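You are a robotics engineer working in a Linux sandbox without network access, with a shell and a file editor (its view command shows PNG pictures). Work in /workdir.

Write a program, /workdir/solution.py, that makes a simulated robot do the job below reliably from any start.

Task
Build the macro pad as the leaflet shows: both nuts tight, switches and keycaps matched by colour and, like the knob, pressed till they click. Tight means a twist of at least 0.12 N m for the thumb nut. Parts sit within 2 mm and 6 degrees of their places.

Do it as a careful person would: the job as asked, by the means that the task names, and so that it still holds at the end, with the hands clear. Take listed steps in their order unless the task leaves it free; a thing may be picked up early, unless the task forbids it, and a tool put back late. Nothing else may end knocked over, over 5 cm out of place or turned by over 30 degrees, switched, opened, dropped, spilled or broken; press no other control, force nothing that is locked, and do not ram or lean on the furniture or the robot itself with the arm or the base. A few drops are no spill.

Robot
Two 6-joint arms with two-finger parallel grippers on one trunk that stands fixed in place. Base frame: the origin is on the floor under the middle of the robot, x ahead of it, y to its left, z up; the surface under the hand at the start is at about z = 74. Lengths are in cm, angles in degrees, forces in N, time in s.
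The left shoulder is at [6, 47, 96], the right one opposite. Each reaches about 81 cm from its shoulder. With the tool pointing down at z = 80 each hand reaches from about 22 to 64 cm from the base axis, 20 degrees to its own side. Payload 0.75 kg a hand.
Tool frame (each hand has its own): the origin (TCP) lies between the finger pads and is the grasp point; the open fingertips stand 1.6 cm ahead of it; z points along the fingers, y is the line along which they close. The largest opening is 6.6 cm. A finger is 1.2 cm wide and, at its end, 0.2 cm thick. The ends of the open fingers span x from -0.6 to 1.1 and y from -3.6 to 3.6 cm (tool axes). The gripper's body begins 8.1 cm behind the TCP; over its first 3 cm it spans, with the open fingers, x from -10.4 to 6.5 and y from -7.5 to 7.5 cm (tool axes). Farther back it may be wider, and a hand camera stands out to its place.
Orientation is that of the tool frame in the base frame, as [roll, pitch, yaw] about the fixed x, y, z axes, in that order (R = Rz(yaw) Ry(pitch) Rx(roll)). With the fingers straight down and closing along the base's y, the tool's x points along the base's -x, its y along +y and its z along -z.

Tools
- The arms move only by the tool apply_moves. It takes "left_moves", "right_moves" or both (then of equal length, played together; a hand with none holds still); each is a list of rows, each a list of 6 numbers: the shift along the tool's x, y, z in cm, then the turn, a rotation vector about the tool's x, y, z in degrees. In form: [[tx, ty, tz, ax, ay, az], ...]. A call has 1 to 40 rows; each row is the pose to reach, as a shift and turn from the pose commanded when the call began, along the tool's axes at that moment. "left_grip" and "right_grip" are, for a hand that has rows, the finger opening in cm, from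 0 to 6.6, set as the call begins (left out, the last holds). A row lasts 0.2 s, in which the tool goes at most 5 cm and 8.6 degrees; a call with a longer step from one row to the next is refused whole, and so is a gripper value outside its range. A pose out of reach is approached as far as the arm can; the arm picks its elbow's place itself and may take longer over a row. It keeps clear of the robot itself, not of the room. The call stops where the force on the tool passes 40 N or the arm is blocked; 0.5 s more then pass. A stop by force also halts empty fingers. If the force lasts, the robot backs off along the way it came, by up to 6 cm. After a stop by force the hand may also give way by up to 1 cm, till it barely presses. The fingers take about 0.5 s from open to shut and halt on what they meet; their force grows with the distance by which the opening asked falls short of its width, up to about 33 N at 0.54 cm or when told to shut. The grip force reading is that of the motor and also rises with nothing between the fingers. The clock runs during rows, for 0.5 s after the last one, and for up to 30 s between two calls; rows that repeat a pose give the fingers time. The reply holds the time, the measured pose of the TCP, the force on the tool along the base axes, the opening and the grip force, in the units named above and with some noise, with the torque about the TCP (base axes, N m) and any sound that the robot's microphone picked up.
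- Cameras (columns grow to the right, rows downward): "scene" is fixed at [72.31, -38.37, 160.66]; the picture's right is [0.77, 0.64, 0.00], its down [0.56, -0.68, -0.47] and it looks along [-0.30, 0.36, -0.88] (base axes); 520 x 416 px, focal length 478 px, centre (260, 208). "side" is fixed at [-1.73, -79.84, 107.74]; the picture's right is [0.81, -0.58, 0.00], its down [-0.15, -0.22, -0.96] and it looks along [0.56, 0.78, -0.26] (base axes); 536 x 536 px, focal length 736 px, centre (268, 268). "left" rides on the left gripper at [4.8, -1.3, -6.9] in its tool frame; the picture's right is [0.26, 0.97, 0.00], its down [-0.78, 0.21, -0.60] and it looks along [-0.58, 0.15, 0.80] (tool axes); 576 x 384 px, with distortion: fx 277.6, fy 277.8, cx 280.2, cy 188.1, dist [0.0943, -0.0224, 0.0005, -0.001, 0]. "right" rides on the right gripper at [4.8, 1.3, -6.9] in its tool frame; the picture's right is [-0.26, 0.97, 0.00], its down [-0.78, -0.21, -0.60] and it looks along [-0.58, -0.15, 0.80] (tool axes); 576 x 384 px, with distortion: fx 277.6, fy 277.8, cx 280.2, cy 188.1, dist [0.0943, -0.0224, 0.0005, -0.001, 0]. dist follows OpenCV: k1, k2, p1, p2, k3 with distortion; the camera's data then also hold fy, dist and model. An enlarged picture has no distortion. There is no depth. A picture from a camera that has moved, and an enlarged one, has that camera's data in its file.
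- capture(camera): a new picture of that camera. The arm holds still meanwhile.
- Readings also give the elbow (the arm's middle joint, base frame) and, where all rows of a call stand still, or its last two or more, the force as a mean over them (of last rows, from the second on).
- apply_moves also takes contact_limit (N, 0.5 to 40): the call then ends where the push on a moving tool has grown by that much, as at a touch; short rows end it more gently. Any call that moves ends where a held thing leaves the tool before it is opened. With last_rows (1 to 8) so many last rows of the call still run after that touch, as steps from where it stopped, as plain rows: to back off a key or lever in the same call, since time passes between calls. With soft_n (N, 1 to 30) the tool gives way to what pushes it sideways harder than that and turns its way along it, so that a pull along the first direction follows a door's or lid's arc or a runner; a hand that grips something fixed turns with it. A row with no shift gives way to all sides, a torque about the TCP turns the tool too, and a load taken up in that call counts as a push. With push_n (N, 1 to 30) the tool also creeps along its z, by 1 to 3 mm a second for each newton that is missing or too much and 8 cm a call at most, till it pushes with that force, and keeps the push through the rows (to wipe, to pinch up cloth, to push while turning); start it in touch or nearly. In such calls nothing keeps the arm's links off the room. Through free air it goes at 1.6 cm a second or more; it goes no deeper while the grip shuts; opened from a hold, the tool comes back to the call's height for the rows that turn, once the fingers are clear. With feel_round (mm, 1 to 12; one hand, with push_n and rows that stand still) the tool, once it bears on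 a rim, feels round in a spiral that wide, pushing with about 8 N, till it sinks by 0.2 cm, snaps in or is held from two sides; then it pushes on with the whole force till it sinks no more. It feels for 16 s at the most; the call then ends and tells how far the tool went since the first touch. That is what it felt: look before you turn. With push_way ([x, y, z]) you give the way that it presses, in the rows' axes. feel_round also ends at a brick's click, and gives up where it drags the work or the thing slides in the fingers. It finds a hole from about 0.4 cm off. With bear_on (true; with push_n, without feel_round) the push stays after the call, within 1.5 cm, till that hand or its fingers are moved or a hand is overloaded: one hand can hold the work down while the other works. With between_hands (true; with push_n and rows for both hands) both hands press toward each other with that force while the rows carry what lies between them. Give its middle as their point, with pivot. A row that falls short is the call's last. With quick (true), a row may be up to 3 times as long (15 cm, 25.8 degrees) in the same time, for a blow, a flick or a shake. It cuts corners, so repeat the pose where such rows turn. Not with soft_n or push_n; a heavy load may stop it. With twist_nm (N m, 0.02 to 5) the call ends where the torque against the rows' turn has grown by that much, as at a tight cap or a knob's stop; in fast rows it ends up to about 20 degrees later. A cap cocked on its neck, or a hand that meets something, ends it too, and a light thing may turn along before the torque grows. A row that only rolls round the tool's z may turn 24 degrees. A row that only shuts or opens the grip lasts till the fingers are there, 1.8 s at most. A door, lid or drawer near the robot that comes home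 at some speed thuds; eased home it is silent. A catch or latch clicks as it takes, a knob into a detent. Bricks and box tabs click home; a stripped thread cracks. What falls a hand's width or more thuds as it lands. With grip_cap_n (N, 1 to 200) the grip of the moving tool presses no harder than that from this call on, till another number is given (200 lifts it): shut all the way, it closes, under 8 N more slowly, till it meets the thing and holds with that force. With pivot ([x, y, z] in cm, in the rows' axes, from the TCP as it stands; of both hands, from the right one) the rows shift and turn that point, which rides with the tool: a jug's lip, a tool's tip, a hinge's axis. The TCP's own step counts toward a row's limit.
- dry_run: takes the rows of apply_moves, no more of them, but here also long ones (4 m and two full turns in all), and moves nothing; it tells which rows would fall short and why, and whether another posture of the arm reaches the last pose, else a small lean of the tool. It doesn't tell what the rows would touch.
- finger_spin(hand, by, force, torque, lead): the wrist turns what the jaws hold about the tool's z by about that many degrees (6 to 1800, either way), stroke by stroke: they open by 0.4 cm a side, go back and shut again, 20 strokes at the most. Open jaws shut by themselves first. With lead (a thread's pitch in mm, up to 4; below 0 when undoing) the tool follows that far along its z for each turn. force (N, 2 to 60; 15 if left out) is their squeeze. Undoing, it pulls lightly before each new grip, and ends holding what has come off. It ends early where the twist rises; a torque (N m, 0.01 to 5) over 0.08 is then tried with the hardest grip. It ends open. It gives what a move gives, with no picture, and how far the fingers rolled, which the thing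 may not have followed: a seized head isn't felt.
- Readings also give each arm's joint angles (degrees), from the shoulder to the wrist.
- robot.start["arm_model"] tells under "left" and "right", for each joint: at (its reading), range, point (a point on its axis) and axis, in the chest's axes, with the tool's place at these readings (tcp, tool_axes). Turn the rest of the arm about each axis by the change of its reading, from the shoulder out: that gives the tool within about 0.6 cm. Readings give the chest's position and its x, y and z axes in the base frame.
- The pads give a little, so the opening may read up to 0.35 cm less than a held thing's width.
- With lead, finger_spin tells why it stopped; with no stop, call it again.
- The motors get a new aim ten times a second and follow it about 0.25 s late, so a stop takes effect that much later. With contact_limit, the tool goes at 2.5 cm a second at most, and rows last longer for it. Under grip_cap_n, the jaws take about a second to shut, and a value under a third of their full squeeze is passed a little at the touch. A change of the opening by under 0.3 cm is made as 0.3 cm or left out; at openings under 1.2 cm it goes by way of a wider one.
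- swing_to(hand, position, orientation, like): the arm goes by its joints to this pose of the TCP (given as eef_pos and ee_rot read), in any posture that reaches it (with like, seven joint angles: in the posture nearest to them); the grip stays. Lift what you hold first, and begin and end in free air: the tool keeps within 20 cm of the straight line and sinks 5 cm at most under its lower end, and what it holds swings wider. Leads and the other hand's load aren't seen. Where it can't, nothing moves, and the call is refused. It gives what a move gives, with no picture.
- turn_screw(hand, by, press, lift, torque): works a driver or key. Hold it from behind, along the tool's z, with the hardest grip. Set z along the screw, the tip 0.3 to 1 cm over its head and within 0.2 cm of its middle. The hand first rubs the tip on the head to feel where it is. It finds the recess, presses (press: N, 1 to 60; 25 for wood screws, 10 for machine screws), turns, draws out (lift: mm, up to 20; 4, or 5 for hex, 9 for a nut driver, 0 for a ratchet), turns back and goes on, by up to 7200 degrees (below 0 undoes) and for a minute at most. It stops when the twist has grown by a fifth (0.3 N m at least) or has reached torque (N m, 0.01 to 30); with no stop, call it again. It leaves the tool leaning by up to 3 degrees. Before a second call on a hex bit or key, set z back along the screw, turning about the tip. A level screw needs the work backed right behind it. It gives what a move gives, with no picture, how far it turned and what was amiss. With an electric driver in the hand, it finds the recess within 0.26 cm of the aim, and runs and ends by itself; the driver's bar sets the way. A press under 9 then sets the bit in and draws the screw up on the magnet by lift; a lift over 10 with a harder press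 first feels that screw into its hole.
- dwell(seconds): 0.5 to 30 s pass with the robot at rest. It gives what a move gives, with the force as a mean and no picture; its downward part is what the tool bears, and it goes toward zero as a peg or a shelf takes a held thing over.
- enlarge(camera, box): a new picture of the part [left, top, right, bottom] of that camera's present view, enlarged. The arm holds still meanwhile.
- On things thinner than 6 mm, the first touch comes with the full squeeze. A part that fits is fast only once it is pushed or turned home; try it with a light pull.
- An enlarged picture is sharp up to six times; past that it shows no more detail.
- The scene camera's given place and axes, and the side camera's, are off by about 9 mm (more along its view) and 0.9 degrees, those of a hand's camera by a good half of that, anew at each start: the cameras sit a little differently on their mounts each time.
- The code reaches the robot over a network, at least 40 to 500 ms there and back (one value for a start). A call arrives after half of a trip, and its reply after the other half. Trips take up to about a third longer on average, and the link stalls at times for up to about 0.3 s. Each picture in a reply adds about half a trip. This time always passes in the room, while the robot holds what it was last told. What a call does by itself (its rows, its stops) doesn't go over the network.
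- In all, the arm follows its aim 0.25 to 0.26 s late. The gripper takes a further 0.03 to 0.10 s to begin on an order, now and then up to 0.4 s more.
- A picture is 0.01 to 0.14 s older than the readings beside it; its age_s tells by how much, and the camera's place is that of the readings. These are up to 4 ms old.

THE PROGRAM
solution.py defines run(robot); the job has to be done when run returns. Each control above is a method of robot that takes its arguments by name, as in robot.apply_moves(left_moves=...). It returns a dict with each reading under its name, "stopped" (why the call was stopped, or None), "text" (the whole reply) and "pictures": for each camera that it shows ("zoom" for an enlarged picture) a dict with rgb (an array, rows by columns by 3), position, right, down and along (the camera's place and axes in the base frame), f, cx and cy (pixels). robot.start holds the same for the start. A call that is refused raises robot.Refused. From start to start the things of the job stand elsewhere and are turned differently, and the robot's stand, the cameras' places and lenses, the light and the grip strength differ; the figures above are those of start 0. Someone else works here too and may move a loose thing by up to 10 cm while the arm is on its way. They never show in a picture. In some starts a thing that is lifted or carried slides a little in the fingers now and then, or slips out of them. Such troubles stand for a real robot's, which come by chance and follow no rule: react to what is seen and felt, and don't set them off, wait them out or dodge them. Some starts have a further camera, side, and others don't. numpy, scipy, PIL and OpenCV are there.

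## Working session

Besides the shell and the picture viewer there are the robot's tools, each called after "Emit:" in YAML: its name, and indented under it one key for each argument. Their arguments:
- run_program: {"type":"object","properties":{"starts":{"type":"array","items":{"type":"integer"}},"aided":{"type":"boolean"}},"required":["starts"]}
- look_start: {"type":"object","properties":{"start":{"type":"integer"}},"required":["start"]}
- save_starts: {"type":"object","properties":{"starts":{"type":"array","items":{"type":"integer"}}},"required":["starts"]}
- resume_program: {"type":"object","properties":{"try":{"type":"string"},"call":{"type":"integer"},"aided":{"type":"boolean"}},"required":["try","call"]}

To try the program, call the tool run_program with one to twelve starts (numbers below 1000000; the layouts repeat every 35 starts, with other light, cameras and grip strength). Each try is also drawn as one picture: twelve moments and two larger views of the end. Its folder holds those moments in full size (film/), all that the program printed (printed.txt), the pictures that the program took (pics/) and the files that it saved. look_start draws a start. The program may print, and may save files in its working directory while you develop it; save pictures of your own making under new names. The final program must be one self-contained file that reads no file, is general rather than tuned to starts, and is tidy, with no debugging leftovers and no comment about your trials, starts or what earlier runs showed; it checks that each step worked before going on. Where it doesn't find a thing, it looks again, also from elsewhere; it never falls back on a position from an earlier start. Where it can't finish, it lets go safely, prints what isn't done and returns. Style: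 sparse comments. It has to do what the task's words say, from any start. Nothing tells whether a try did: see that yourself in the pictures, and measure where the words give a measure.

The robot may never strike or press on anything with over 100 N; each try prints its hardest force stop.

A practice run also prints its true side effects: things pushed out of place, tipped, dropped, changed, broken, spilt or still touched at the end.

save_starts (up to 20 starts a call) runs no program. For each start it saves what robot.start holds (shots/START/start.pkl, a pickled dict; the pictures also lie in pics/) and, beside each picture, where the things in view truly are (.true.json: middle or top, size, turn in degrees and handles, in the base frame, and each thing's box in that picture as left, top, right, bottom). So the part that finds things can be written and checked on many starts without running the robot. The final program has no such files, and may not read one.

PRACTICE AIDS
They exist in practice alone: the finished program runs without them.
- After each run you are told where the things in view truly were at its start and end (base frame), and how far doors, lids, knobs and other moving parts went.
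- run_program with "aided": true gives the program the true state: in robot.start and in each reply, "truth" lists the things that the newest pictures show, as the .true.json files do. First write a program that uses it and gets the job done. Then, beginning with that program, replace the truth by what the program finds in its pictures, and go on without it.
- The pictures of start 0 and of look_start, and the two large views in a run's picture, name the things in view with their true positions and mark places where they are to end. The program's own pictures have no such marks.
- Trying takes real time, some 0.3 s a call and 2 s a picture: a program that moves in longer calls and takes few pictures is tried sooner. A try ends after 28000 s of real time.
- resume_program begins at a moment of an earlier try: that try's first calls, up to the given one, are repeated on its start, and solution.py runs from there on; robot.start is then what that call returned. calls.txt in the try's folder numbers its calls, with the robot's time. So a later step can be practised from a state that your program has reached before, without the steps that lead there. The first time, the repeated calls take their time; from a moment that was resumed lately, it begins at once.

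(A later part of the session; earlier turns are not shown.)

```bash
cd /workdir && cat src/g_find.py
```

```text
# ---------------------------------------------------------------- finding the parts

COLOURS = {'red': (0.81, -0.07), 'orange': (0.42, -0.6), 'yellow': (0.08, -0.78), 'green': (-0.57, -0.43),
           'blue': (-0.54, 0.41), 'purple': (0.3, 0.61), 'pink': (0.31, 0.18)}
LILAC, BRASS = np.array([0.085, 0.25]), (0.2, -0.6)
STOCK = {'switch': 7, 'cap': 7, 'nut': 2, 'knob': 1}
SKINS = {kind: np.vstack([square(half, z, cut=half * cut) for half, z in rings for cut in (0.3, 0.6, 0.9)])
         for kind, rings in (('switch', ((0.45, 1.15), (0.53, 1.15), (0.65, 1.03), (0.72, 0.9), (0.75, 0.74))),
                             ('cap', ((0.3, 1.15), (0.55, 1.15), (0.76, 0.95), (0.82, 0.7), (0.82, 0.03), (0.34, 0.03))),
                             ('housing', ((0.2, 0), (0.45, 0), (0.7, 0.2), (0.7, 0.38))))}
SKINS.update({kind: np.vstack([circle(r, z) for r, z in ((0.6, 0.05), (radius, 0.3), (radius, 0.75), (0.6, top))])
              for kind, radius, top in (('nut', 0.89, 1.0), ('knob', 0.95, 1.66))})
BORES = {'nut': (0.37, 1.0), 'knob': (0.39, 1.66)}
TUMBLING = (0.5, 0.5, 0.5, 15, 15, 15)
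SURVEYS = ([(x, y) for k, y in enumerate((-30, -12, 6, 24, 42)) for x in (26, 38.5, 51, 63)[::1 - 2 * (k % 2)]],
           [(x, y) for k, y in enumerate((33, 15, -3, -21, -39)) for x in (23, 33, 45, 57, 66)[::1 - 2 * (k % 2)]])
GRID = np.stack([*np.mgrid[16:74:0.25, -44:56:0.25], np.full((232, 400), TABLE)], -1)


def tone(rgb):
    """Red and blue against green, whatever the brightness."""
    level = np.log(np.float32(rgb) + 8)
    return level[..., ::2] - level[..., 1:2]


def tones(view, pose, points):
    pixels = view.project(apply(pose, points))
    return tone(view.read(pixels[None], view.rgb)[0]) - view.arm.white


def skin(view, kind, pose, points):
    """The colours at those of a part's points that are in sight."""
    points = apply(pose, points)
    shown = ~hidden(points, [(SHAPES[kind], pose), *view.blockers], 0.06)
    return view.read(view.project(points)[None], view.rgb)[0], shown


def tint_of(view, kind, pose):
    """Judged by the bright and vivid spots: glare washes out some, and shaded ones take on the table's colour."""
    rgb, shown = skin(view, kind, pose, SKINS[kind])
    rgb = rgb[shown if shown.sum() > 9 else ...]
    samples = tone(rgb) - view.arm.white
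    return np.average(samples, 0, (np.maximum(samples @ unit(np.median(samples, 0)), 0.001) * (rgb.max(1) + 1.0)) ** 4)


def likeness(view, kind, colour, pose):
    """The share of a part's surface that has the colour it should have."""
    votes = []
    for name, due in [(kind, BRASS if kind == 'nut' else COLOURS.get(colour))] + [('housing', None)] * (kind == 'switch'):
        rgb, shown = skin(view, kind, pose, SKINS[name])
        samples = planar(tone(rgb) - view.arm.white)[shown]
        ratio = samples / planar(due or (1, 0))
        votes += list(np.abs(samples) < 0.33 if due is None else (np.abs(ratio) > 0.3) & (np.abs(np.angle(ratio)) < 0.7))
    return np.mean(votes or [0])


def unlikeness(tint, colour):
    ratio = np.log(planar(tint) / planar(COLOURS[colour]) + 1e-6)
    return np.hypot(0.35 * ratio.real, ratio.imag)


def agreement(view, kind, pose):
    """How well the colours of the board or the plate lie as they should; about 1 at best."""
    if kind == 'board':
        marks = [(np.vstack([oblong(-x, x, -y, y, 0.5) for x in (0.1, 2.6, 5) for y in (0.3, 0.6)]), 'green', 1),
                 (np.vstack([oblong(-x, x, -y, y, 0.5) for x, y in ((6, 1), (6, 2), (1, 3.3), (4.5, 3.3))]), 'green', -1),
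                 (circle(0.5, 1.17, ENCODER, 8), 'green', -0.7)]
    else:
        marks = [(square(0.9, 0.5, at, 0.9 * 0.6), colour, 1 / 7) for colour, at in SEATS.items()]
    return sum(weight * np.clip(tones(view, pose, points) @ unit(COLOURS[colour]) / 0.2, 0, 1).mean()
               for points, colour, weight in marks)


def mosaic(views):
    """The table from above: its tones and brightness, and where it has been seen."""
    shade, light, best = np.zeros(GRID.shape[:2] + (2,)), np.zeros(GRID.shape[:2]), np.ones(GRID.shape[:2])
    for view in views:
        pixels = view.project(apply(inv(view.camera()), GRID))
        outward = np.abs(2 * pixels / view.size - 1).max(-1)
        rgb, use = view.read(pixels, cv2.blur(view.rgb, (3, 3))), outward < best
        shade[use], light[use], best[use] = tone(rgb[use]) - view.arm.white, rgb[use].mean(-1), outward[use]
    return shade, light, best < 1


def patches(kind, views, limit):
    """Places where the colour of a large part covers about its area, the likeliest first."""
    shade, light, seen = mosaic(views)
    red, blue = shade[..., 0], shade[..., 1]
    framed = cv2.dilate(np.uint8((red < -0.15) & (blue > 0.15)), np.ones((65, 65))) > 0
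    mask, area = {'case': ((blue > 0.1) & (red > 0) & (red < 0.3), 110),
                  'board': ((red < -0.1) & (blue < -0.12), 48),
                  'plate': ((np.hypot(red, blue) < 0.08) & (light > 0.9 * np.median(light[seen])) & framed, 45)}[kind]
    mask = np.float32(mask & seen & (GRID[..., 0] < limit))
    distance = np.hypot(*np.mgrid[-12:12.1:0.25, -12:12.1:0.25])
    inner, outer = (cv2.filter2D(mask, -1, np.float32(np.clip((r - distance) / 3, 0, 1)), borderType=0) / 16 / area
                    for r in (9, 12))
    merit = np.minimum(inner, 2 - inner) - (outer - inner)
    places = []
    for _ in range(4):
        best = GRID[np.unravel_index(np.argmax(merit), merit.shape)]
        merit[np.linalg.norm(GRID - best, axis=-1) < 8] = -9
        places.append(best)
    return places


def end_for_end(view, shape, pose):
    """How much better a part fits when turned by half a turn."""
    this, other = (fit(view, shape, pose @ flat(0, 0, 0, angle), [0.001] * 6, 0.05, spacing=1.5).score for angle in (0, 180))
    return other - this


def blobs(view):
    """Pixels where something of a small part's size differs from its surroundings."""
    shrink = view.f / norm(view.ground(view.c) - view.camera()[:3, 3]) / 8
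    lab = cv2.resize(view.lab, None, fx=1 / shrink, fy=1 / shrink, interpolation=cv2.INTER_AREA)
    coded = np.clip(lab * (2, 1.5, 1.5) + (0, 128, 128), 0, 255).astype(np.uint8)
    odd = np.linalg.norm((coded - cv2.medianBlur(coded, 37).astype(np.float32)) / (2.5, 1.5, 1.5), axis=2)
    odd = cv2.GaussianBlur(np.minimum(odd, 25), (0, 0), 4)
    rows, columns = np.nonzero((odd >= cv2.dilate(odd, np.ones((9, 9)))) & (odd > 9))
    pixels = (np.c_[columns, rows] + 0.5) * shrink - 0.5
    return pixels[view.inside(pixels, 8 * shrink)]


def identify(view, point, radius):
    """The kind of small part that fits best when stood near a point, and the fit."""
    fits = {}
    for kind in STOCK:
        poses = [view.local(flat(*point, yaw)) for yaw in ((0,) if kind in ROUND else range(0, 90, 15))]
        found = search(view, SHAPES[kind], poses, radius, (0.5, 0.5, 0.25, 1, 1, 10), 0.06, 2)[0]
        seen = apply(found.pose, SHAPES[kind].points)
        shown = view.inside(view.project(seen)) & ~hidden(seen, view.blockers)
        found.score *= min(1, shown.mean() / 0.8)
        fits[kind] = found
    return max(fits.items(), key=lambda item: item[1].score)


def right_way_up(view, kind, pose):
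    """A round part that stands on end shows by its bore which end is up."""
    rise, (radius, height) = (view.camera() @ pose)[2, 2], BORES[kind]
    if abs(rise) > 0.8:
        flip = frame(height * UP, turn((180, 0, 0)))
        pose = pose @ flip if rise < 0 else pose
        if fit(view, Shape().paint(circle(radius, height)), pose, [0.03] * 6, 0.04, spacing=2).score > 0.5:
            pose = pose @ flip
    return fit(view, SHAPES[kind], pose, TUMBLING, 0.1)


def tumbled(view, kind, middle, radius, spins=(0,), grain=0.06):
    """Fits of a small part that may lie any way up near a point."""
    poses = [view.local(frame(middle, turn((0, 0, heading)) @ turn((tilt, 0, 0)) @ turn((0, 0, spin))) @ frame(-MIDDLE))
             for tilt in (0, 25, 50, *((70, 90, 112) if kind in ROUND else (75, 98, 118)), 140, 160, 180)
             for spin in (spins if tilt % 180 and kind not in ROUND else (0,))
             for heading in range(0, 360 if tilt % 180 else 1 if kind in ROUND else 90, 15)]
    fits = search(view, KNURLED.get(kind, SHAPES[kind]), poses, radius, TUMBLING, grain, 10)
    if kind not in ROUND:
        return fits
    plain = [right_way_up(view, kind, found.pose) for found in fits]
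    return [Fit(p.pose, p.info, p.score * found.score / (fits[0].score + 1e-6)) for p, found in zip(plain, fits)]


class Finder(Mover):
    def find_fingers(self, arm):
        """Learn how the camera sits on the hand."""
        for opening in (5.0, 2.0):
            arm.stay(opening, 4)
            view, pose = View(arm, apply(arm.tool(), (PAD_X, 0, 0.7)), opening + 3.5), inv(arm.mount())
            view.blockers = []
            poses = [frame(pose[:3, 3] * depth, pose) for depth in np.linspace(0.85, 1.15, 7)]
            found = search(view, finger_shape(view.opening), poses if opening > 3 else [pose],
                           1.5 if opening > 3 else 0.3, (0.5, 0.5, 0.5, 0.6, 0.6, 0.6), 0.07)[0]
            if found.score > 0.6:
                self.world.note(view, None, found)
                self.world.adjust(3)

    def survey(self, spots, yaw=0.0):
        views = [self.view_from_above(self.builder if y > -1 else self.helper, np.array([x, y, TABLE]), 37, yaw,
                                      box=(184, 0, 376, 128)) for x, y in spots]
        return [view for view in views if view is not None]

    def sight(self, view, thing, radius, turns=(0,), depths=(1,), shifts=(0,), blockers=()):
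        """Fit a large part near where it is thought to be."""
        poses = [view.local(frame((shift.real, shift.imag, 0)) @ thing.pose @ flat(0, 0, 0, angle))
                 for shift in shifts for angle in turns]
        poses = [frame(pose[:3, 3] * depth, pose) for pose in poses for depth in depths]
        spread = (2, 2, 2, 12, 12, 8) if thing.spread is PROPPED or len(depths) > 1 else (1, 1, 0.3, 1, 1, 5)
        grain = 0.2 if len(poses) > 9 else 0.1
        fits = search(view, thing.shape, poses, radius, spread, grain, 3 + len(poses) // 12, blockers)
        if len(turns) > 9 and thing.kind != 'case':
            fits += [fit(view, thing.shape, f.pose @ flat(0, 0, 0, 180), spread, 0.3, blockers) for f in fits]
        found = max(fits, key=lambda f: f.score + (0 if thing.kind == 'case' else 0.4 * agreement(view, thing.kind, f.pose)))
        if found.score < 0.7 and len(depths) > 1:
            poses = [frame(found.pose[:3, 3] * depth, found.pose @ flat(0, 0, 0, angle))
                     for depth in np.linspace(0.88, 1.12, 9) for angle in (-3, 0, 3)]
            found = max(found, search(view, thing.shape, poses, 1.5, spread, 0.12, 4, blockers)[0], key=lambda f: f.score)
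        found = fit(view, thing.shape, found.pose, spread, 0.15, blockers, spacing=3)
        if len(turns) > 9 and thing.kind == 'case' and end_for_end(view, thing.shape, found.pose) > 0:
            found = fit(view, thing.shape, found.pose @ flat(0, 0, 0, 180), spread, 0.15, blockers, spacing=3)
        return found if found.score > 0.52 and found.count > 150 else None

    def seek(self, thing, distance=0.0):
        """Search all round for a large part, within some distance of where it was."""
        shifts = (0,) if distance == 0 else np.r_[0, distance * 0.75 * np.exp(2j * np.pi * np.arange(6) / 6)]
        if thing.spread is PROPPED:
            self.world.move(thing, flat(*thing.place[:2], TABLE + 1))
        for arm, yaw in ((self.builder, 0), (self.builder, -50), (self.helper, 0)):
            view = self.view_from_above(arm, thing.place, 36, yaw, width=28 + 1.6 * distance)
            found = view and self.sight(view, thing, 4.5, range(0, 180, 9), (1,) if distance else (0.93, 1, 1.07), shifts)
            if found:
                self.world.move(thing, view.camera() @ found.pose)
                self.world.note(view, thing, found)
                self.world.adjust(4)
                return True
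            if distance == 0:
                break
        return False

    def circle_round(self, arm, thing, angles):
        """Look at a large part from several sides: this calibrates the arm and tells the part's ends apart."""
        fits = []
        for angle, distance in angles:
            view = self.view_from_above(arm, thing.place, distance, arm.bearing(thing.place) + angle, width=23)
            found = view and self.sight(view, thing, 4.0, (-6, 0, 6), (0.95, 1, 1.05))
            if found:
                self.world.note(view, thing, found)
                self.world.adjust(4)
                fits.append((view, found))
        if fits and thing.kind == 'case':
            if sum(end_for_end(view, thing.shape, found.pose) for view, found in fits) > 0:
                self.world.move(thing, thing.pose @ flat(0, 0, 0, 180))
            floor = np.vstack([circle(1.8, FLOOR, (x, 0)) for x in (-3, 0, 3)])
            arm.white = arm.white + np.median([tones(v, f.pose, floor) for v, f in fits], (0, 1)) - LILAC
        return bool(fits)

    def find_large(self, kind, views):
        for attempt in range(2):
            for place in patches(kind, views, 66 if kind == 'case' else self.leaflet - 1.5):
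                thing = Thing(kind, frame(place + (0, 0, kind != 'case')), spread=RESTING if kind == 'case' else PROPPED)
                if self.seek(thing) and self.circle_round(self.builder, thing, ((-45, 26), (45, 26))):
                    return thing
            views = self.survey(SURVEYS[1 - attempt], 25)
        raise Trouble(f'the {kind} is not to be found')

    def find_leaflet(self, views):
        """Learn the paper's tone in each camera, and where the paper begins at the back of the table."""
        paper = np.zeros(GRID.shape[:2], bool)
        for arm in self.arms:
            shade, light, seen = mosaic([view for view in views if view.arm is arm])
            table = np.median(shade[seen & (GRID[..., 0] < 30)], 0)
            pale = seen & (np.linalg.norm(shade - table, axis=-1) > 0.12) & (np.linalg.norm(shade, axis=-1) < 0.17)
            far = pale & (GRID[..., 0] > 62) & (light > np.median(light[seen]))
            arm.paper = np.median(shade[far], 0) if far.sum() > 200 else np.zeros(2)
            paper |= seen & (np.linalg.norm(shade - arm.paper, axis=-1) < 0.055) & (light > 50)
        rows = np.flatnonzero(cv2.blur(np.float32(paper), (120, 3), borderType=0).max(1) > 0.6)
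        self.leaflet = min((x for x in GRID[rows, 0, 0] if x > 52), default=self.leaflet)

    def gap_clearance(self, view, point):
        """A function for the distance of points from the leaflet's boards, which lean over their paper bases."""
        wood = np.median(tones(view, view.local(frame(point)), circle(2.2, 0)), 0) - view.arm.paper
        paper = np.uint8(((mosaic([view])[0] - view.arm.paper) @ wood < 0.5 * wood @ wood) & (GRID[..., 0] > self.leaflet - 2))
        paper = np.maximum.accumulate(cv2.morphologyEx(paper, cv2.MORPH_OPEN, np.ones((11, 11))))
        beside = 0.25 * (distance_transform_edt(1 - paper) - distance_transform_edt(paper) + paper - 0.5)
        foot = minimum_filter(GRID[0, 0, 0] + 0.25 * (1 - paper).sum(0) - 0.45, 9)

        def clearance(points):
            x, y, z = points.T
            aside = map_coordinates(beside, 4 * (points - GRID[0, 0])[:, :2].T, order=1, mode='nearest')
            return np.maximum(aside, 0.87 * (np.interp(y, GRID[0, :, 1], foot) + LEAFLET_SLOPE * (z - TABLE) - x)).min()
        return clearance

    def printed(self, view, point):
        """Whether something seen near the leaflet is only a picture on it."""
        ring = tones(view, view.local(frame(point)), circle(2.2, 0)) - view.arm.paper
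        usual = np.median(ring, 0)
        plain = np.mean(np.linalg.norm(ring - usual, axis=1) < 0.07) > 0.5
        return point[0] > self.leaflet - 0.5 and (not plain or not 0.07 < norm(usual) < 0.4 or usual[1] > 0.1)

    def enter(self, view, kind, found):
        """The small part that a fit shows, as a known or a new thing, with the fit turned to suit it."""
        pose, tint = view.camera() @ found.pose, tint_of(view, kind, found.pose) if kind not in ROUND else None
        near = [t for t in self.loose if t.kind not in LARGE and abs(t.spot - planar(pose[:3, 3])) < 1.6]
        same = (t for t in near if t.kind == kind and t.spread is RESTING and (tint is None or unlikeness(tint, t.colour) < 0.55))
        thing = next(same, None) or Thing(kind, flat(*pose[:2, 3], TABLE, yaw_of(pose)))
        self.loose = [t for t in self.loose if t not in near] + [thing]
        thing.score = max(thing.score, found.score)
        if tint is not None:
            thing.tints.append(tint)
            thing.colour = min(COLOURS, key=lambda colour: unlikeness(np.mean(thing.tints, 0), colour))
        angle = yaw_of(thing.pose) - yaw_of(pose)
        return thing, found.turned(angle if kind in ROUND else 90 * round(angle / 90))

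    def oddities(self, view):
        """Places on the open table where a small part may lie."""
        points = view.ground(blobs(view), TABLE + 0.7) - (0, 0, 0.7)
        return [point for point in points if not self.printed(view, point)
                and all(t.margin(planar(point)) > 0.2 for t in self.things() if t.kind in LARGE)]

    def scan(self, views):
        for view in views:
            for point in self.oddities(view):
                kind, found = identify(view, point, 0.6)
                if found.score > (0.5 if kind == 'knob' else 0.58):
                    self.world.note(view, *self.enter(view, kind, found))
        self.world.adjust(3)

    def stray(self, view, kind, colour, middle, radius, grain=0.06):
        """The best fit of a loose part that may lie any way up near a point, and is no other part."""
        taken = [apply(self.pad.pose @ seat, MIDDLE) for seat in self.filled]
        taken += [t.middle for t in self.loose if t.score > 0.64 and (t.kind, t.colour) != (kind, colour)]
        if not view.known and self.pad.margin(planar(middle)) < radius + 2:
            base = fit(view, self.pad.shape, view.local(self.pad.pose), (0.2, 0.2, 0.2, 0.5, 0.5, 1), 0.35).pose
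            view.known, view.maps = [(self.pad.shape.joined(BENEATH, np.eye(4)), base)], {}
        fits = tumbled(view, kind, middle, radius, (0, 30, 60) if self.pad.margin(planar(middle)) < 1 else (0,), grain)
        shrink = 0.05 * view.f / norm(fits[0].pose[:3, 3])
        known = known_edges(view, shrink)
        for found in fits:
            pose = view.camera() @ found.pose
            points, explained = apply(pose, SHAPES[kind].points), known[cells(view, SHAPES[kind], found.pose, shrink, 1)]
            found.score *= min(1, 1.35 - explained.sum() / (len(explained) + 1), 0.25 + likeness(view, kind, colour, found.pose))
            airy = min(points[:, 2].min() - TABLE, *(t.distance(points) for t in [self.tray, *self.things()]))
            if airy > 0.9 or any(norm(apply(pose, MIDDLE) - other) < 0.9 for other in taken):
                found.score = 0.0
        return max(fits, key=lambda f: f.score)

    def rested(self, view, kind, found):
        """The pose that a fit shows, set on the table unless the part lies on something else."""
        camera = view.camera()
        pose = camera @ found.pose
        middle = apply(pose, MIDDLE)
        low = apply(pose, SHAPES[kind].points)[:, 2].min() - TABLE
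        if low > 0.45 and any(t.margin(planar(middle)) < 0.9 for t in [self.tray, *self.things()] if t.kind not in STOCK):
            return pose
        if kind in ROUND and abs(pose[2, 2]) > 0.93:
            pose = frame(middle, turn((180 * (pose[2, 2] < 0), 0, 0))) @ frame(-MIDDLE)
            low = apply(pose, SHAPES[kind].points)[:, 2].min() - TABLE
        sight = middle - camera[:3, 3]
        return frame(-sight * low / sight[2]) @ pose

    def hunt(self, kind, colour, views):
        """Look for a part that may have tumbled: on the pad, and where these views show something unknown."""
        places = [(view, point + 0.7 * UP, 0.8) for view in views for point in self.oddities(view)
                  if all(abs(t.spot - planar(point)) > 1 for t in self.loose if t.score > 0.64)]
        for x in (-5.2, 0, 5.2):
            view = self.view_from_above(self.builder, apply(self.pad.pose, (x, 0, DECK)), 22, self.builder.bearing(self.pad.place),
                                        width=15)
            places += [(view, apply(self.pad.pose, (x, y, DECK + 0.7)), 2.6) for y in (-2, 2) if view]
        leads = [(view, self.stray(view, kind, colour, point, radius, 0.08)) for view, point, radius in places]
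        seen, best = [], (0.53, None, None)
        for view, found in sorted(leads, key=lambda lead: -lead[1].score):
            middle = apply(self.rested(view, kind, found), MIDDLE)
            if found.score < 0.42 or len(seen) > 3 or best[0] > 0.64:
                break
            if all(norm(middle - other) > 1.2 for other in seen):
                seen.append(middle)
                arm = self.builder if middle[1] > -1 else self.helper
                view = self.view_from_above(arm, middle, 17, arm.bearing(middle), width=8)
                if view:
                    found = self.stray(view, kind, colour, middle, 1.3)
                    best = max(best, (found.score, view, found), key=lambda option: option[0])
        if best[1]:
            self.loose.append(Thing(kind, self.rested(best[1], kind, best[2]), colour, PROPPED))

    def sight_pad(self, view, radius=1.0, turns=(0,), blockers=()):
        """Fit the pad anew; the latest look tells best where it is for the hand in this posture."""
        held = [(self.held.shape, inv(view.arm.mount()) @ self.held.grasp)] if self.held else []
        found = self.sight(view, self.pad, radius, turns, blockers=[*held, *blockers])
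        if found:
            self.world.move(self.pad, view.camera() @ found.pose)
            self.world.update(view, self.pad, found)
        return found

    def find_all(self, again):
        if again:
            self.pad, self.loose = None, []
        for arm in self.arms:
            self.park(arm)
            self.find_fingers(arm)
        views = self.survey(SURVEYS[0])
        self.pad = self.find_large('case', views)
        self.circle_round(self.helper, self.pad, ((-40, 36), (-60, 26), (20, 26)))
        self.find_leaflet(views)
        self.loose = [self.find_large(kind, views) for kind in ('plate', 'board')]
        self.tray = Thing('tray', flat(*self.loose[0].place[:2], TABLE, yaw_of(self.loose[0].pose)))
        self.scan(views)
        if any(len({t.colour or t for t in self.loose if t.kind == kind}) < count for kind, count in STOCK.items()):
            self.scan(self.survey(SURVEYS[1], 25))
```

```bash
cd /workdir && cat src/d_arm.py src/e_world.py
```

```text
# ---------------------------------------------------------------- the arms

AXES = (2, 1, 1, 2, 1, 2)
LINKS = ((0, 0, 0), (0, 0, 0), (5.955, 0, 30), (0, 0, 30), (0, 0, 0), (0, 0, 0))
HAND = 20.0
LOWEST, HIGHEST = np.array([-120, -95, 22, -135, 8, -168.0]), np.array([120, 69.4, 165, 135, 120, 168.0])
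PLAY = np.array([0.28, 0.68, 0.3, 0.05, 0.03, 0.25])
GIVE = np.array([0, 0.2, 0.2, 0, 0, 0])
MOUNT = {'left': frame((4.8, -1.3, -6.9), turn((-31.15, -24.0, 72.5))),
         'right': frame((4.8, 1.3, -6.9), turn((-25.66, -33.42, 100.83)))}
DOWN = np.diag([-1.0, 1.0, -1.0, 1.0])


class Trouble(Exception):
    pass


def check(reply):
    if reply['stopped'] or 'out of reach' in reply['text']:
        raise Trouble(reply['stopped'] or 'the arm does not get there')


def downward(point, yaw=0.0, lean=0.0):
    """A tool pose; at yaw 0 the camera is on the side of -x and a lean points the fingers toward +x."""
    return frame(point, turn((0, 0, yaw)) @ turn((0, -lean, 0))) @ DOWN


def loads(q):
    """How each of three flex terms bends the joints."""
    a = np.radians(q)
    upper, fore = np.sin(a[1] + 0.196), np.sin(a[1] + a[2])
    hand = fore * np.cos(a[4]) + np.cos(a[1] + a[2]) * np.sin(a[4]) * np.cos(a[3])
    out = np.zeros((6, 3))
    out[1, 0], out[2, 1], out[4, 2] = upper + 0.6 * fore + 0.15 * hand, fore + 0.3 * hand, hand
    return out


def sag(q):
    return np.array([0, -0.9 * loads(q)[1, 0], -0.55, 0, 0, 0])


class Arm:
    """One arm. Poses are true ones: errors holds its joint offsets, flex and camera mount."""

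    def __init__(self, robot, state, hand):
        self.robot, self.state, self.hand = robot, state, hand
        side = 1 if hand == 'right' else -1
        self.signs = np.array([side, 1, 1, side, 1, side])
        self.shoulder = np.array([6.0, -47.0 * side, 96.0])
        self.lens = state['pictures'][hand]
        self.errors, self.lag, self.white, self.paper = np.zeros(15), np.zeros(6), np.zeros(2), np.zeros(2)
        self.parked = self.clicked = False

    def call(self, name, **arguments):
        reply = getattr(self.robot, name)(**arguments)
        self.state.update(reply)
        heard = ' '.join(line for line in reply['text'].splitlines() if line.startswith('heard'))
        self.clicked = (self.clicked or 'snap' in heard or 'click' in heard) and 'pop' not in heard
        return reply

    def reading(self, name):
        return np.array(self.state[f'{self.hand}_{name}'], float)

    def chain(self, q):
        frames = [frame(self.shoulder)]
        for axis, link, angle in zip(AXES, LINKS, q * self.signs):
            frames.append(frames[-1] @ frame(link, turn(np.eye(3)[axis] * angle)))
        return frames[1:] + [frames[-1] @ frame((0, 0, HAND))]

    def rates(self, frames, pose):
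        """Shift and turn of a pose that rides on the hand, in its own axes, per degree of each joint."""
        axes = np.array([F[:3, k] for F, k in zip(frames, AXES)]) * self.signs[:, None]
        levers = pose[:3, 3] - np.array([F[:3, 3] for F in frames[:6]])
        return np.c_[np.radians(np.cross(axes, levers)) @ pose[:3, :3], axes @ pose[:3, :3]].T

    def joints(self):
        """The joint readings, sharpened by the finer reading of the TCP."""
        q = np.delete(self.reading('joint angles'), 2)
        frames = self.chain(q)
        read = frame(self.reading('eef_pos'), Rotation.from_euler('xyz', self.reading('ee_rot'), True).as_matrix())
        weight = np.array([5, 5, 5, 1, 1, 1.0])
        A = np.r_[self.rates(frames, frames[-1]) * weight[:, None], np.eye(6)]
        return q + np.linalg.lstsq(A, np.r_[gap(frames[-1], read) * weight, np.zeros(6)], rcond=None)[0]

    def bend(self, q):
        return self.errors[:6] + loads(q) @ self.errors[6:9]

    def tool(self, q=None):
        q = self.joints() if q is None else q
        return self.chain(q + self.bend(q))[-1]

    def mount(self):
        return MOUNT[self.hand] @ step(self.errors[9:])

    def solve(self, pose):
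        """Joint readings that put the tool at a pose; None if it is out of reach."""
        wrist = pose[:3, 3] - HAND * pose[:3, 2] - self.shoulder
        out, upper, fore = np.hypot(*wrist[:2]), norm(LINKS[2]), norm(LINKS[3])
        cosine = (wrist @ wrist - upper ** 2 - fore ** 2) / (2 * upper * fore)
        if abs(cosine) >= 1:
            return None
        elbow, kink = np.arccos(cosine), np.arctan2(LINKS[2][0], LINKS[2][2])
        rise = np.arctan2(out, wrist[2]) - np.arctan2(fore * np.sin(elbow), upper + fore * cosine)
        q = np.degrees([np.arctan2(wrist[1], wrist[0]), rise - kink, elbow + kink])
        W = (turn((0, 0, q[0])) @ turn((0, q[1] + q[2], 0))).T @ pose[:3, :3]
        q = np.r_[q, np.degrees([np.arctan2(W[1, 2], W[0, 2]), np.arccos(np.clip(W[2, 2], -1, 1)),
                                 np.arctan2(W[2, 1], -W[2, 0])])] * self.signs
        q = q - self.bend(q - self.bend(q))
        return q if np.all((q > LOWEST) & (q < HIGHEST)) else None

    def bearing(self, point):
        return np.degrees(np.arctan2(point[1] - self.shoulder[1], point[0] - self.shoulder[0]))

    def reach(self, spots):
        return np.abs(spots - planar(self.shoulder))

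    def vantage(self, point, distance, yaw, slant, head_on=False):
        """The tool's pose from which a point shows above the fingers."""
        ray = turn((0, 0, 0 if head_on else self.bearing(point))) @ turn((0, -slant, 0)) @ -UP
        down = unit(np.cross(ray, turn((0, 0, yaw))[:, 1]))
        camera = frame(point - distance * ray, np.c_[np.cross(down, ray), down, ray] @ turn((-23.7, 0, 0)))
        return camera @ inv(self.mount())

    def play(self, path, grip=None, hold=0, loaded=False, **options):
        """Run the joints through a path, one row each, aiming ahead by their sag and friction."""
        before = last = self.joints()
        start, rows, way = self.chain(before + sag(before) + self.lag)[-1], [], np.zeros(6)
        for q in path:
            way, last = np.clip(way + (q - last) / 0.12, -1, 1), q
            aim = q + sag(q) + PLAY * way
            rows.append(gap(start, self.chain(aim)[-1]).tolist())
        count = int(max(norm(rows[0][:3]) / 2.5, norm(rows[0][3:]) / 8.4)) + 1
        rows[:1] = np.linspace(np.zeros(6), rows[0], min(count, 6) + 1)[1:].tolist()
        options[f'{self.hand}_moves'] = rows + rows[-1:] * hold
        if grip is not None:
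            options[f'{self.hand}_grip'] = float(np.clip(grip, 0, 6.6))
        reply = self.call('apply_moves', **options)
        now = self.joints()
        lag = aim - now - sag(now)
        due = np.where(np.abs(now - before) > 0.5, PLAY * way, np.clip(lag, -PLAY, PLAY))
        self.lag = due if reply['stopped'] else lag if loaded else due + np.clip(0.6 * (lag - due), -0.25, 0.25)
        return reply

    def stay(self, grip=None, rows=1, **options):
        options[f'{self.hand}_moves'] = [[0.0] * 6] * rows
        if grip is not None:
            options[f'{self.hand}_grip'] = float(np.clip(grip, 0, 6.6))
        return self.call('apply_moves', **options)

    def lean(self, force):
        """Bear down harder by a force, straight, through the give of the shoulder and the elbow."""
        q = self.joints()
        frames = self.chain(q)
        sink = frames[-1][2, :3] @ self.rates(frames, frames[-1])[:3]
        first = q + sag(q) + self.lag
        aim = first - GIVE * np.degrees(sink) / 100 * force
        hop = gap(self.chain(first)[-1], self.chain(aim)[-1])
        reply = self.call('apply_moves', **{f'{self.hand}_moves': [(hop * s).tolist() for s in (0.33, 0.67, 1, 1)]})
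        now = self.joints()
        self.lag = -sag(now) if reply['stopped'] else aim - now - sag(now)
        return reply

    def line(self, start, end, pace=2.0):
        """Joints along the straight line between two poses."""
        hop = gap(start, end)
        path = [self.solve(start @ step(hop * s)) for s in easing(max(norm(hop[:3]) / pace, norm(hop[3:]) / 5))]
        if path[-1] is None:
            raise Trouble(f'the {self.hand} hand cannot reach {end[:3, 3].round(1)}')
        return [q for q in path if q is not None]

    def slide(self, pose, pace=2.0, **options):
        return self.follow(self.line(self.tool(), pose, pace), **options)

    def follow(self, path, **options):
        for k in range(0, len(path), 34):
            reply = self.play(path[k:k + 34], **options)
            if reply['stopped']:
                break
        return reply

    def miss(self, pose, point):
        """Where a point of the tool has yet to go, in base axes, and the turn that is left."""
        here = self.tool() @ frame(point)
        return apply(pose, point) - here[:3, 3], gap(here, pose)[3:]

    def nudge(self, pose, point, drop, **options):
        """One step: down, and sideways onto a pose by the wrist, which sticks least, unless that is far off."""
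        q, (off, twist) = self.joints(), self.miss(pose, point)
        frames = self.chain(q + self.bend(q))
        here = frames[-1] @ frame(point)
        J = self.rates(frames, here)
        J[:3] = here[:3, :3] @ J[:3]
        if norm(off[:2]) > 0.3 or norm(twist[:2]) > 1.3:
            change = np.linalg.solve(J, np.r_[off[:2], -drop, twist])
        else:
            weight = np.array([30, 30, 0, 1, 1, 3])
            change = np.linalg.solve(J, np.r_[0, 0, -drop, 0, 0, 0])
            change[3:] += np.linalg.lstsq(J[:, 3:] * weight[:, None], np.r_[off, twist] * weight, rcond=None)[0]
        check(self.play([q + change * 0.6, q + change], **options))

    def settle(self, pose, point=(PAD_X, 0, TIP_Z), side=0.1, height=0.2):
        for _ in range(4):
            off, twist = self.miss(pose, point)
            if norm(off[:2]) < side and abs(off[2]) < height and norm(twist[:2]) < 1.3 and abs(twist[2]) < 0.6:
                break
            if off[2] < -height and self.reading('wrist_force')[2] > 11:
                break
            self.nudge(pose, point, -off[2] * (abs(off[2]) > height))

    def sink(self, pose, point=(PAD_X, 0, TIP_Z), near=0.08):
        """Step down to a pose, or till something bears the tool; how far above the pose it ends."""
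        height, extra, free = -self.miss(pose, point)[0][2], 0.0, 3.0
        for _ in range(16):
            if height < near:
                break
            self.nudge(pose, point, min(height, 0.22) + extra, loaded=True)
            before, height = height, -self.miss(pose, point)[0][2]
            force = self.reading('wrist_force')[2]
            if before - height < 0.08:
                if force > free + 3:
                    break
                extra += 0.07
        return height


def easing(need):
    """Shares of the way for rows that start and end gently and are at most 1 / need long."""
    count = int(np.ceil(need)) + 3
    speed = np.minimum(np.minimum(np.arange(1, count + 1) / 2, np.arange(count, 0, -1) ** 1.5 / 6), 1)
    return np.cumsum(speed) / speed.sum()


# ---------------------------------------------------------------- where things are, and how the arms err

RESTING, PROPPED = np.array([5, 5, 0.03, 0.2, 0.2, 60]), np.array([5, 5, 2, 15, 15, 60])
ERRORS = np.r_[[2.5] * 6, [0.5] * 3, [0.5] * 3, [0.5] * 3]
ROUND = ('nut', 'knob')
LARGE = ('case', 'board', 'plate')
MIDDLE = 0.6 * UP


class Thing:
    def __init__(self, kind, pose, colour=None, spread=RESTING):
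        self.kind, self.pose, self.colour = kind, pose, colour
        self.rest, self.spread, self.shape, self.score = pose, spread, SHAPES[kind], 0.0
        self.tints, self.failures = [], []

    def __str__(self):
        return f'{self.colour} {self.kind}' if self.colour else self.kind

    @property
    def place(self):
        return self.pose[:3, 3]

    @property
    def middle(self):
        return apply(self.pose, MIDDLE)

    @property
    def spot(self):
        return planar(self.middle if self.tipped else self.place)

    @property
    def tipped(self):
        return tilt_of(self.pose) > 30 and self.kind not in LARGE

    @property
    def half(self):
        return -self.shape.points[:, :2].min(0)

    @property
    def heights(self):
        return apply(self.pose, self.shape.points)[:, 2]

    def margin(self, spots):
        return margin(spots, self.spot, np.exp(1j * np.radians(yaw_of(self.pose))), self.half)

    def distance(self, points):
        return self.shape.distance(apply(inv(self.pose), points)).min()

    def rim(self):
        ring = oblong(*self.half[[0, 0, 1, 1]] * (-1, 1, -1, 1), 0)
        count = int(self.half.max()) + 1
        return planar(apply(self.pose, np.linspace(ring, np.roll(ring, 1, 0), count, endpoint=False))).ravel()


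class View(Picture):
    """An enlarged picture of a hand camera, of the given width in cm about a point."""

    def __init__(self, arm, point=None, width=None, box=None):
        if box is None:
            lens = arm.lens
            x, y, z = apply(inv(arm.tool() @ arm.mount()), point)
            square_radius = min((x * x + y * y) / z ** 2, 2)
            bulge = 1 + lens['dist'][0] * square_radius + lens['dist'][1] * square_radius ** 2
            whole = np.array(lens['rgb'].shape[1::-1])
            size = whole * np.clip(lens['f'] * width / z / whole[0], 1 / 6, 1)
            centre = lens['f'] * bulge * np.array([x, y]) / z + (lens['cx'], lens['cy'])
            corner = np.clip(centre - size / 2, 0, whole - size)
            box = np.r_[corner, corner + size]
        super().__init__(arm.call('enlarge', camera=arm.hand, box=[int(v) for v in box])['pictures']['zoom'])
        self.arm, self.q, self.opening = arm, arm.joints(), float(arm.reading('width'))
        self.blockers = [(finger_shape(self.opening, 0.06), inv(arm.mount()))]

    def camera(self):
        return self.arm.tool(self.q) @ self.arm.mount()

    def local(self, pose):
        return inv(self.camera()) @ pose

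    def ground(self, pixel, height=TABLE):
        camera = self.camera()
        ray = self.ray(pixel) @ camera[:3, :3].T
        return camera[:3, 3] + ray * (height - camera[2, 3]) / np.minimum(ray[..., 2:], -0.05)


class World:
    """Fits the arms' errors and the things' poses to all sightings at once."""

    def __init__(self, arms):
        self.arms, self.sightings = arms, []

    def note(self, view, thing, found):
        """A thing of None stands for the fingers of the hand that took the view."""
        noise = np.diag(np.square([0.025, 0.025, 0.025, 0.1, 0.1, 0.1]))
        sight = found.pose[:3, 3] @ found.pose[:3, :3]
        small = thing is not None and thing.kind not in LARGE
        noise[:3, :3] += np.outer(sight, sight) * (0.012 if small else 0.003) ** 2
        if small:
            noise[3:, 3:] += np.diag(np.square([1, 1, 500 if thing.kind in ROUND else 0.5]))
        weight = np.linalg.solve(np.eye(6) + found.info @ noise, found.info)
        self.sightings.append((view.arm, view.q, thing, found.pose, weight))

    def move(self, thing, pose):
        """The thing is at a new pose; its earlier sightings stay with a copy."""
        former = copy.copy(thing)
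        self.sightings = [(*s[:2], former, *s[3:]) if s[2] is thing else s for s in self.sightings]
        thing.pose = thing.rest = pose if thing.spread is PROPPED else flat(*pose[:2, 3], thing.rest[2, 3], yaw_of(pose))

    def update(self, view, thing, found):
        """Add a sighting. If it does not agree with the earlier ones, the thing has moved."""
        self.note(view, thing, found)
        self.adjust()
        miss = gap(view.local(thing.pose), found.pose)
        if miss @ self.sightings[-1][4] @ miss > 25:
            self.sightings.pop()
            self.move(thing, view.camera() @ found.pose)
            self.note(view, thing, found)
            self.adjust(3)

    def adjust(self, rounds=2):
        things = list({id(s[2]): s[2] for s in self.sightings if s[2] is not None}.values())
        slots = {id(thing): 30 + 6 * k for k, thing in enumerate(things)}
        stiff = 1 / np.concatenate([ERRORS, ERRORS, *(thing.spread for thing in things)]) ** 2
        for _ in range(rounds):
            H = np.diag(stiff)
            push = stiff * np.concatenate([-arm.errors for arm in self.arms] + [gap(t.pose, t.rest) for t in things])
            for arm, q, thing, seen, weight in self.sightings:
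                J, columns = np.zeros((6, 15)), 15 * self.arms.index(arm) + np.arange(15)
                due = inv(arm.mount())
                if thing is not None:
                    frames = arm.chain(q + arm.bend(q))
                    due = due @ inv(frames[-1]) @ thing.pose
                    J[:, :6] = -arm.rates(frames, thing.pose)
                    J[:, 6:9] = J[:, :6] @ loads(q)
                    J, columns = np.c_[J, np.eye(6)], np.r_[columns, slots[id(thing)] + np.arange(6)]
                back = due[:3, :3].T
                J[:3, 9:12] = J[3:, 12:15] = -back
                J[:3, 12:15] = -back @ np.radians(np.cross(np.eye(3), due[:3, 3])).T
                miss = gap(due, seen)
                weight = weight / (1 + miss @ weight @ miss / 25) ** 0.75
                H[np.ix_(columns, columns)] += J.T @ weight @ J
                push[columns] += J.T @ weight @ miss
            change = np.linalg.solve(H, push)
            for k, arm in enumerate(self.arms):
                arm.errors = arm.errors + change[15 * k:15 * k + 15]
            for thing in things:
                thing.pose = thing.pose @ step(change[slots[id(thing)]:][:6])
```

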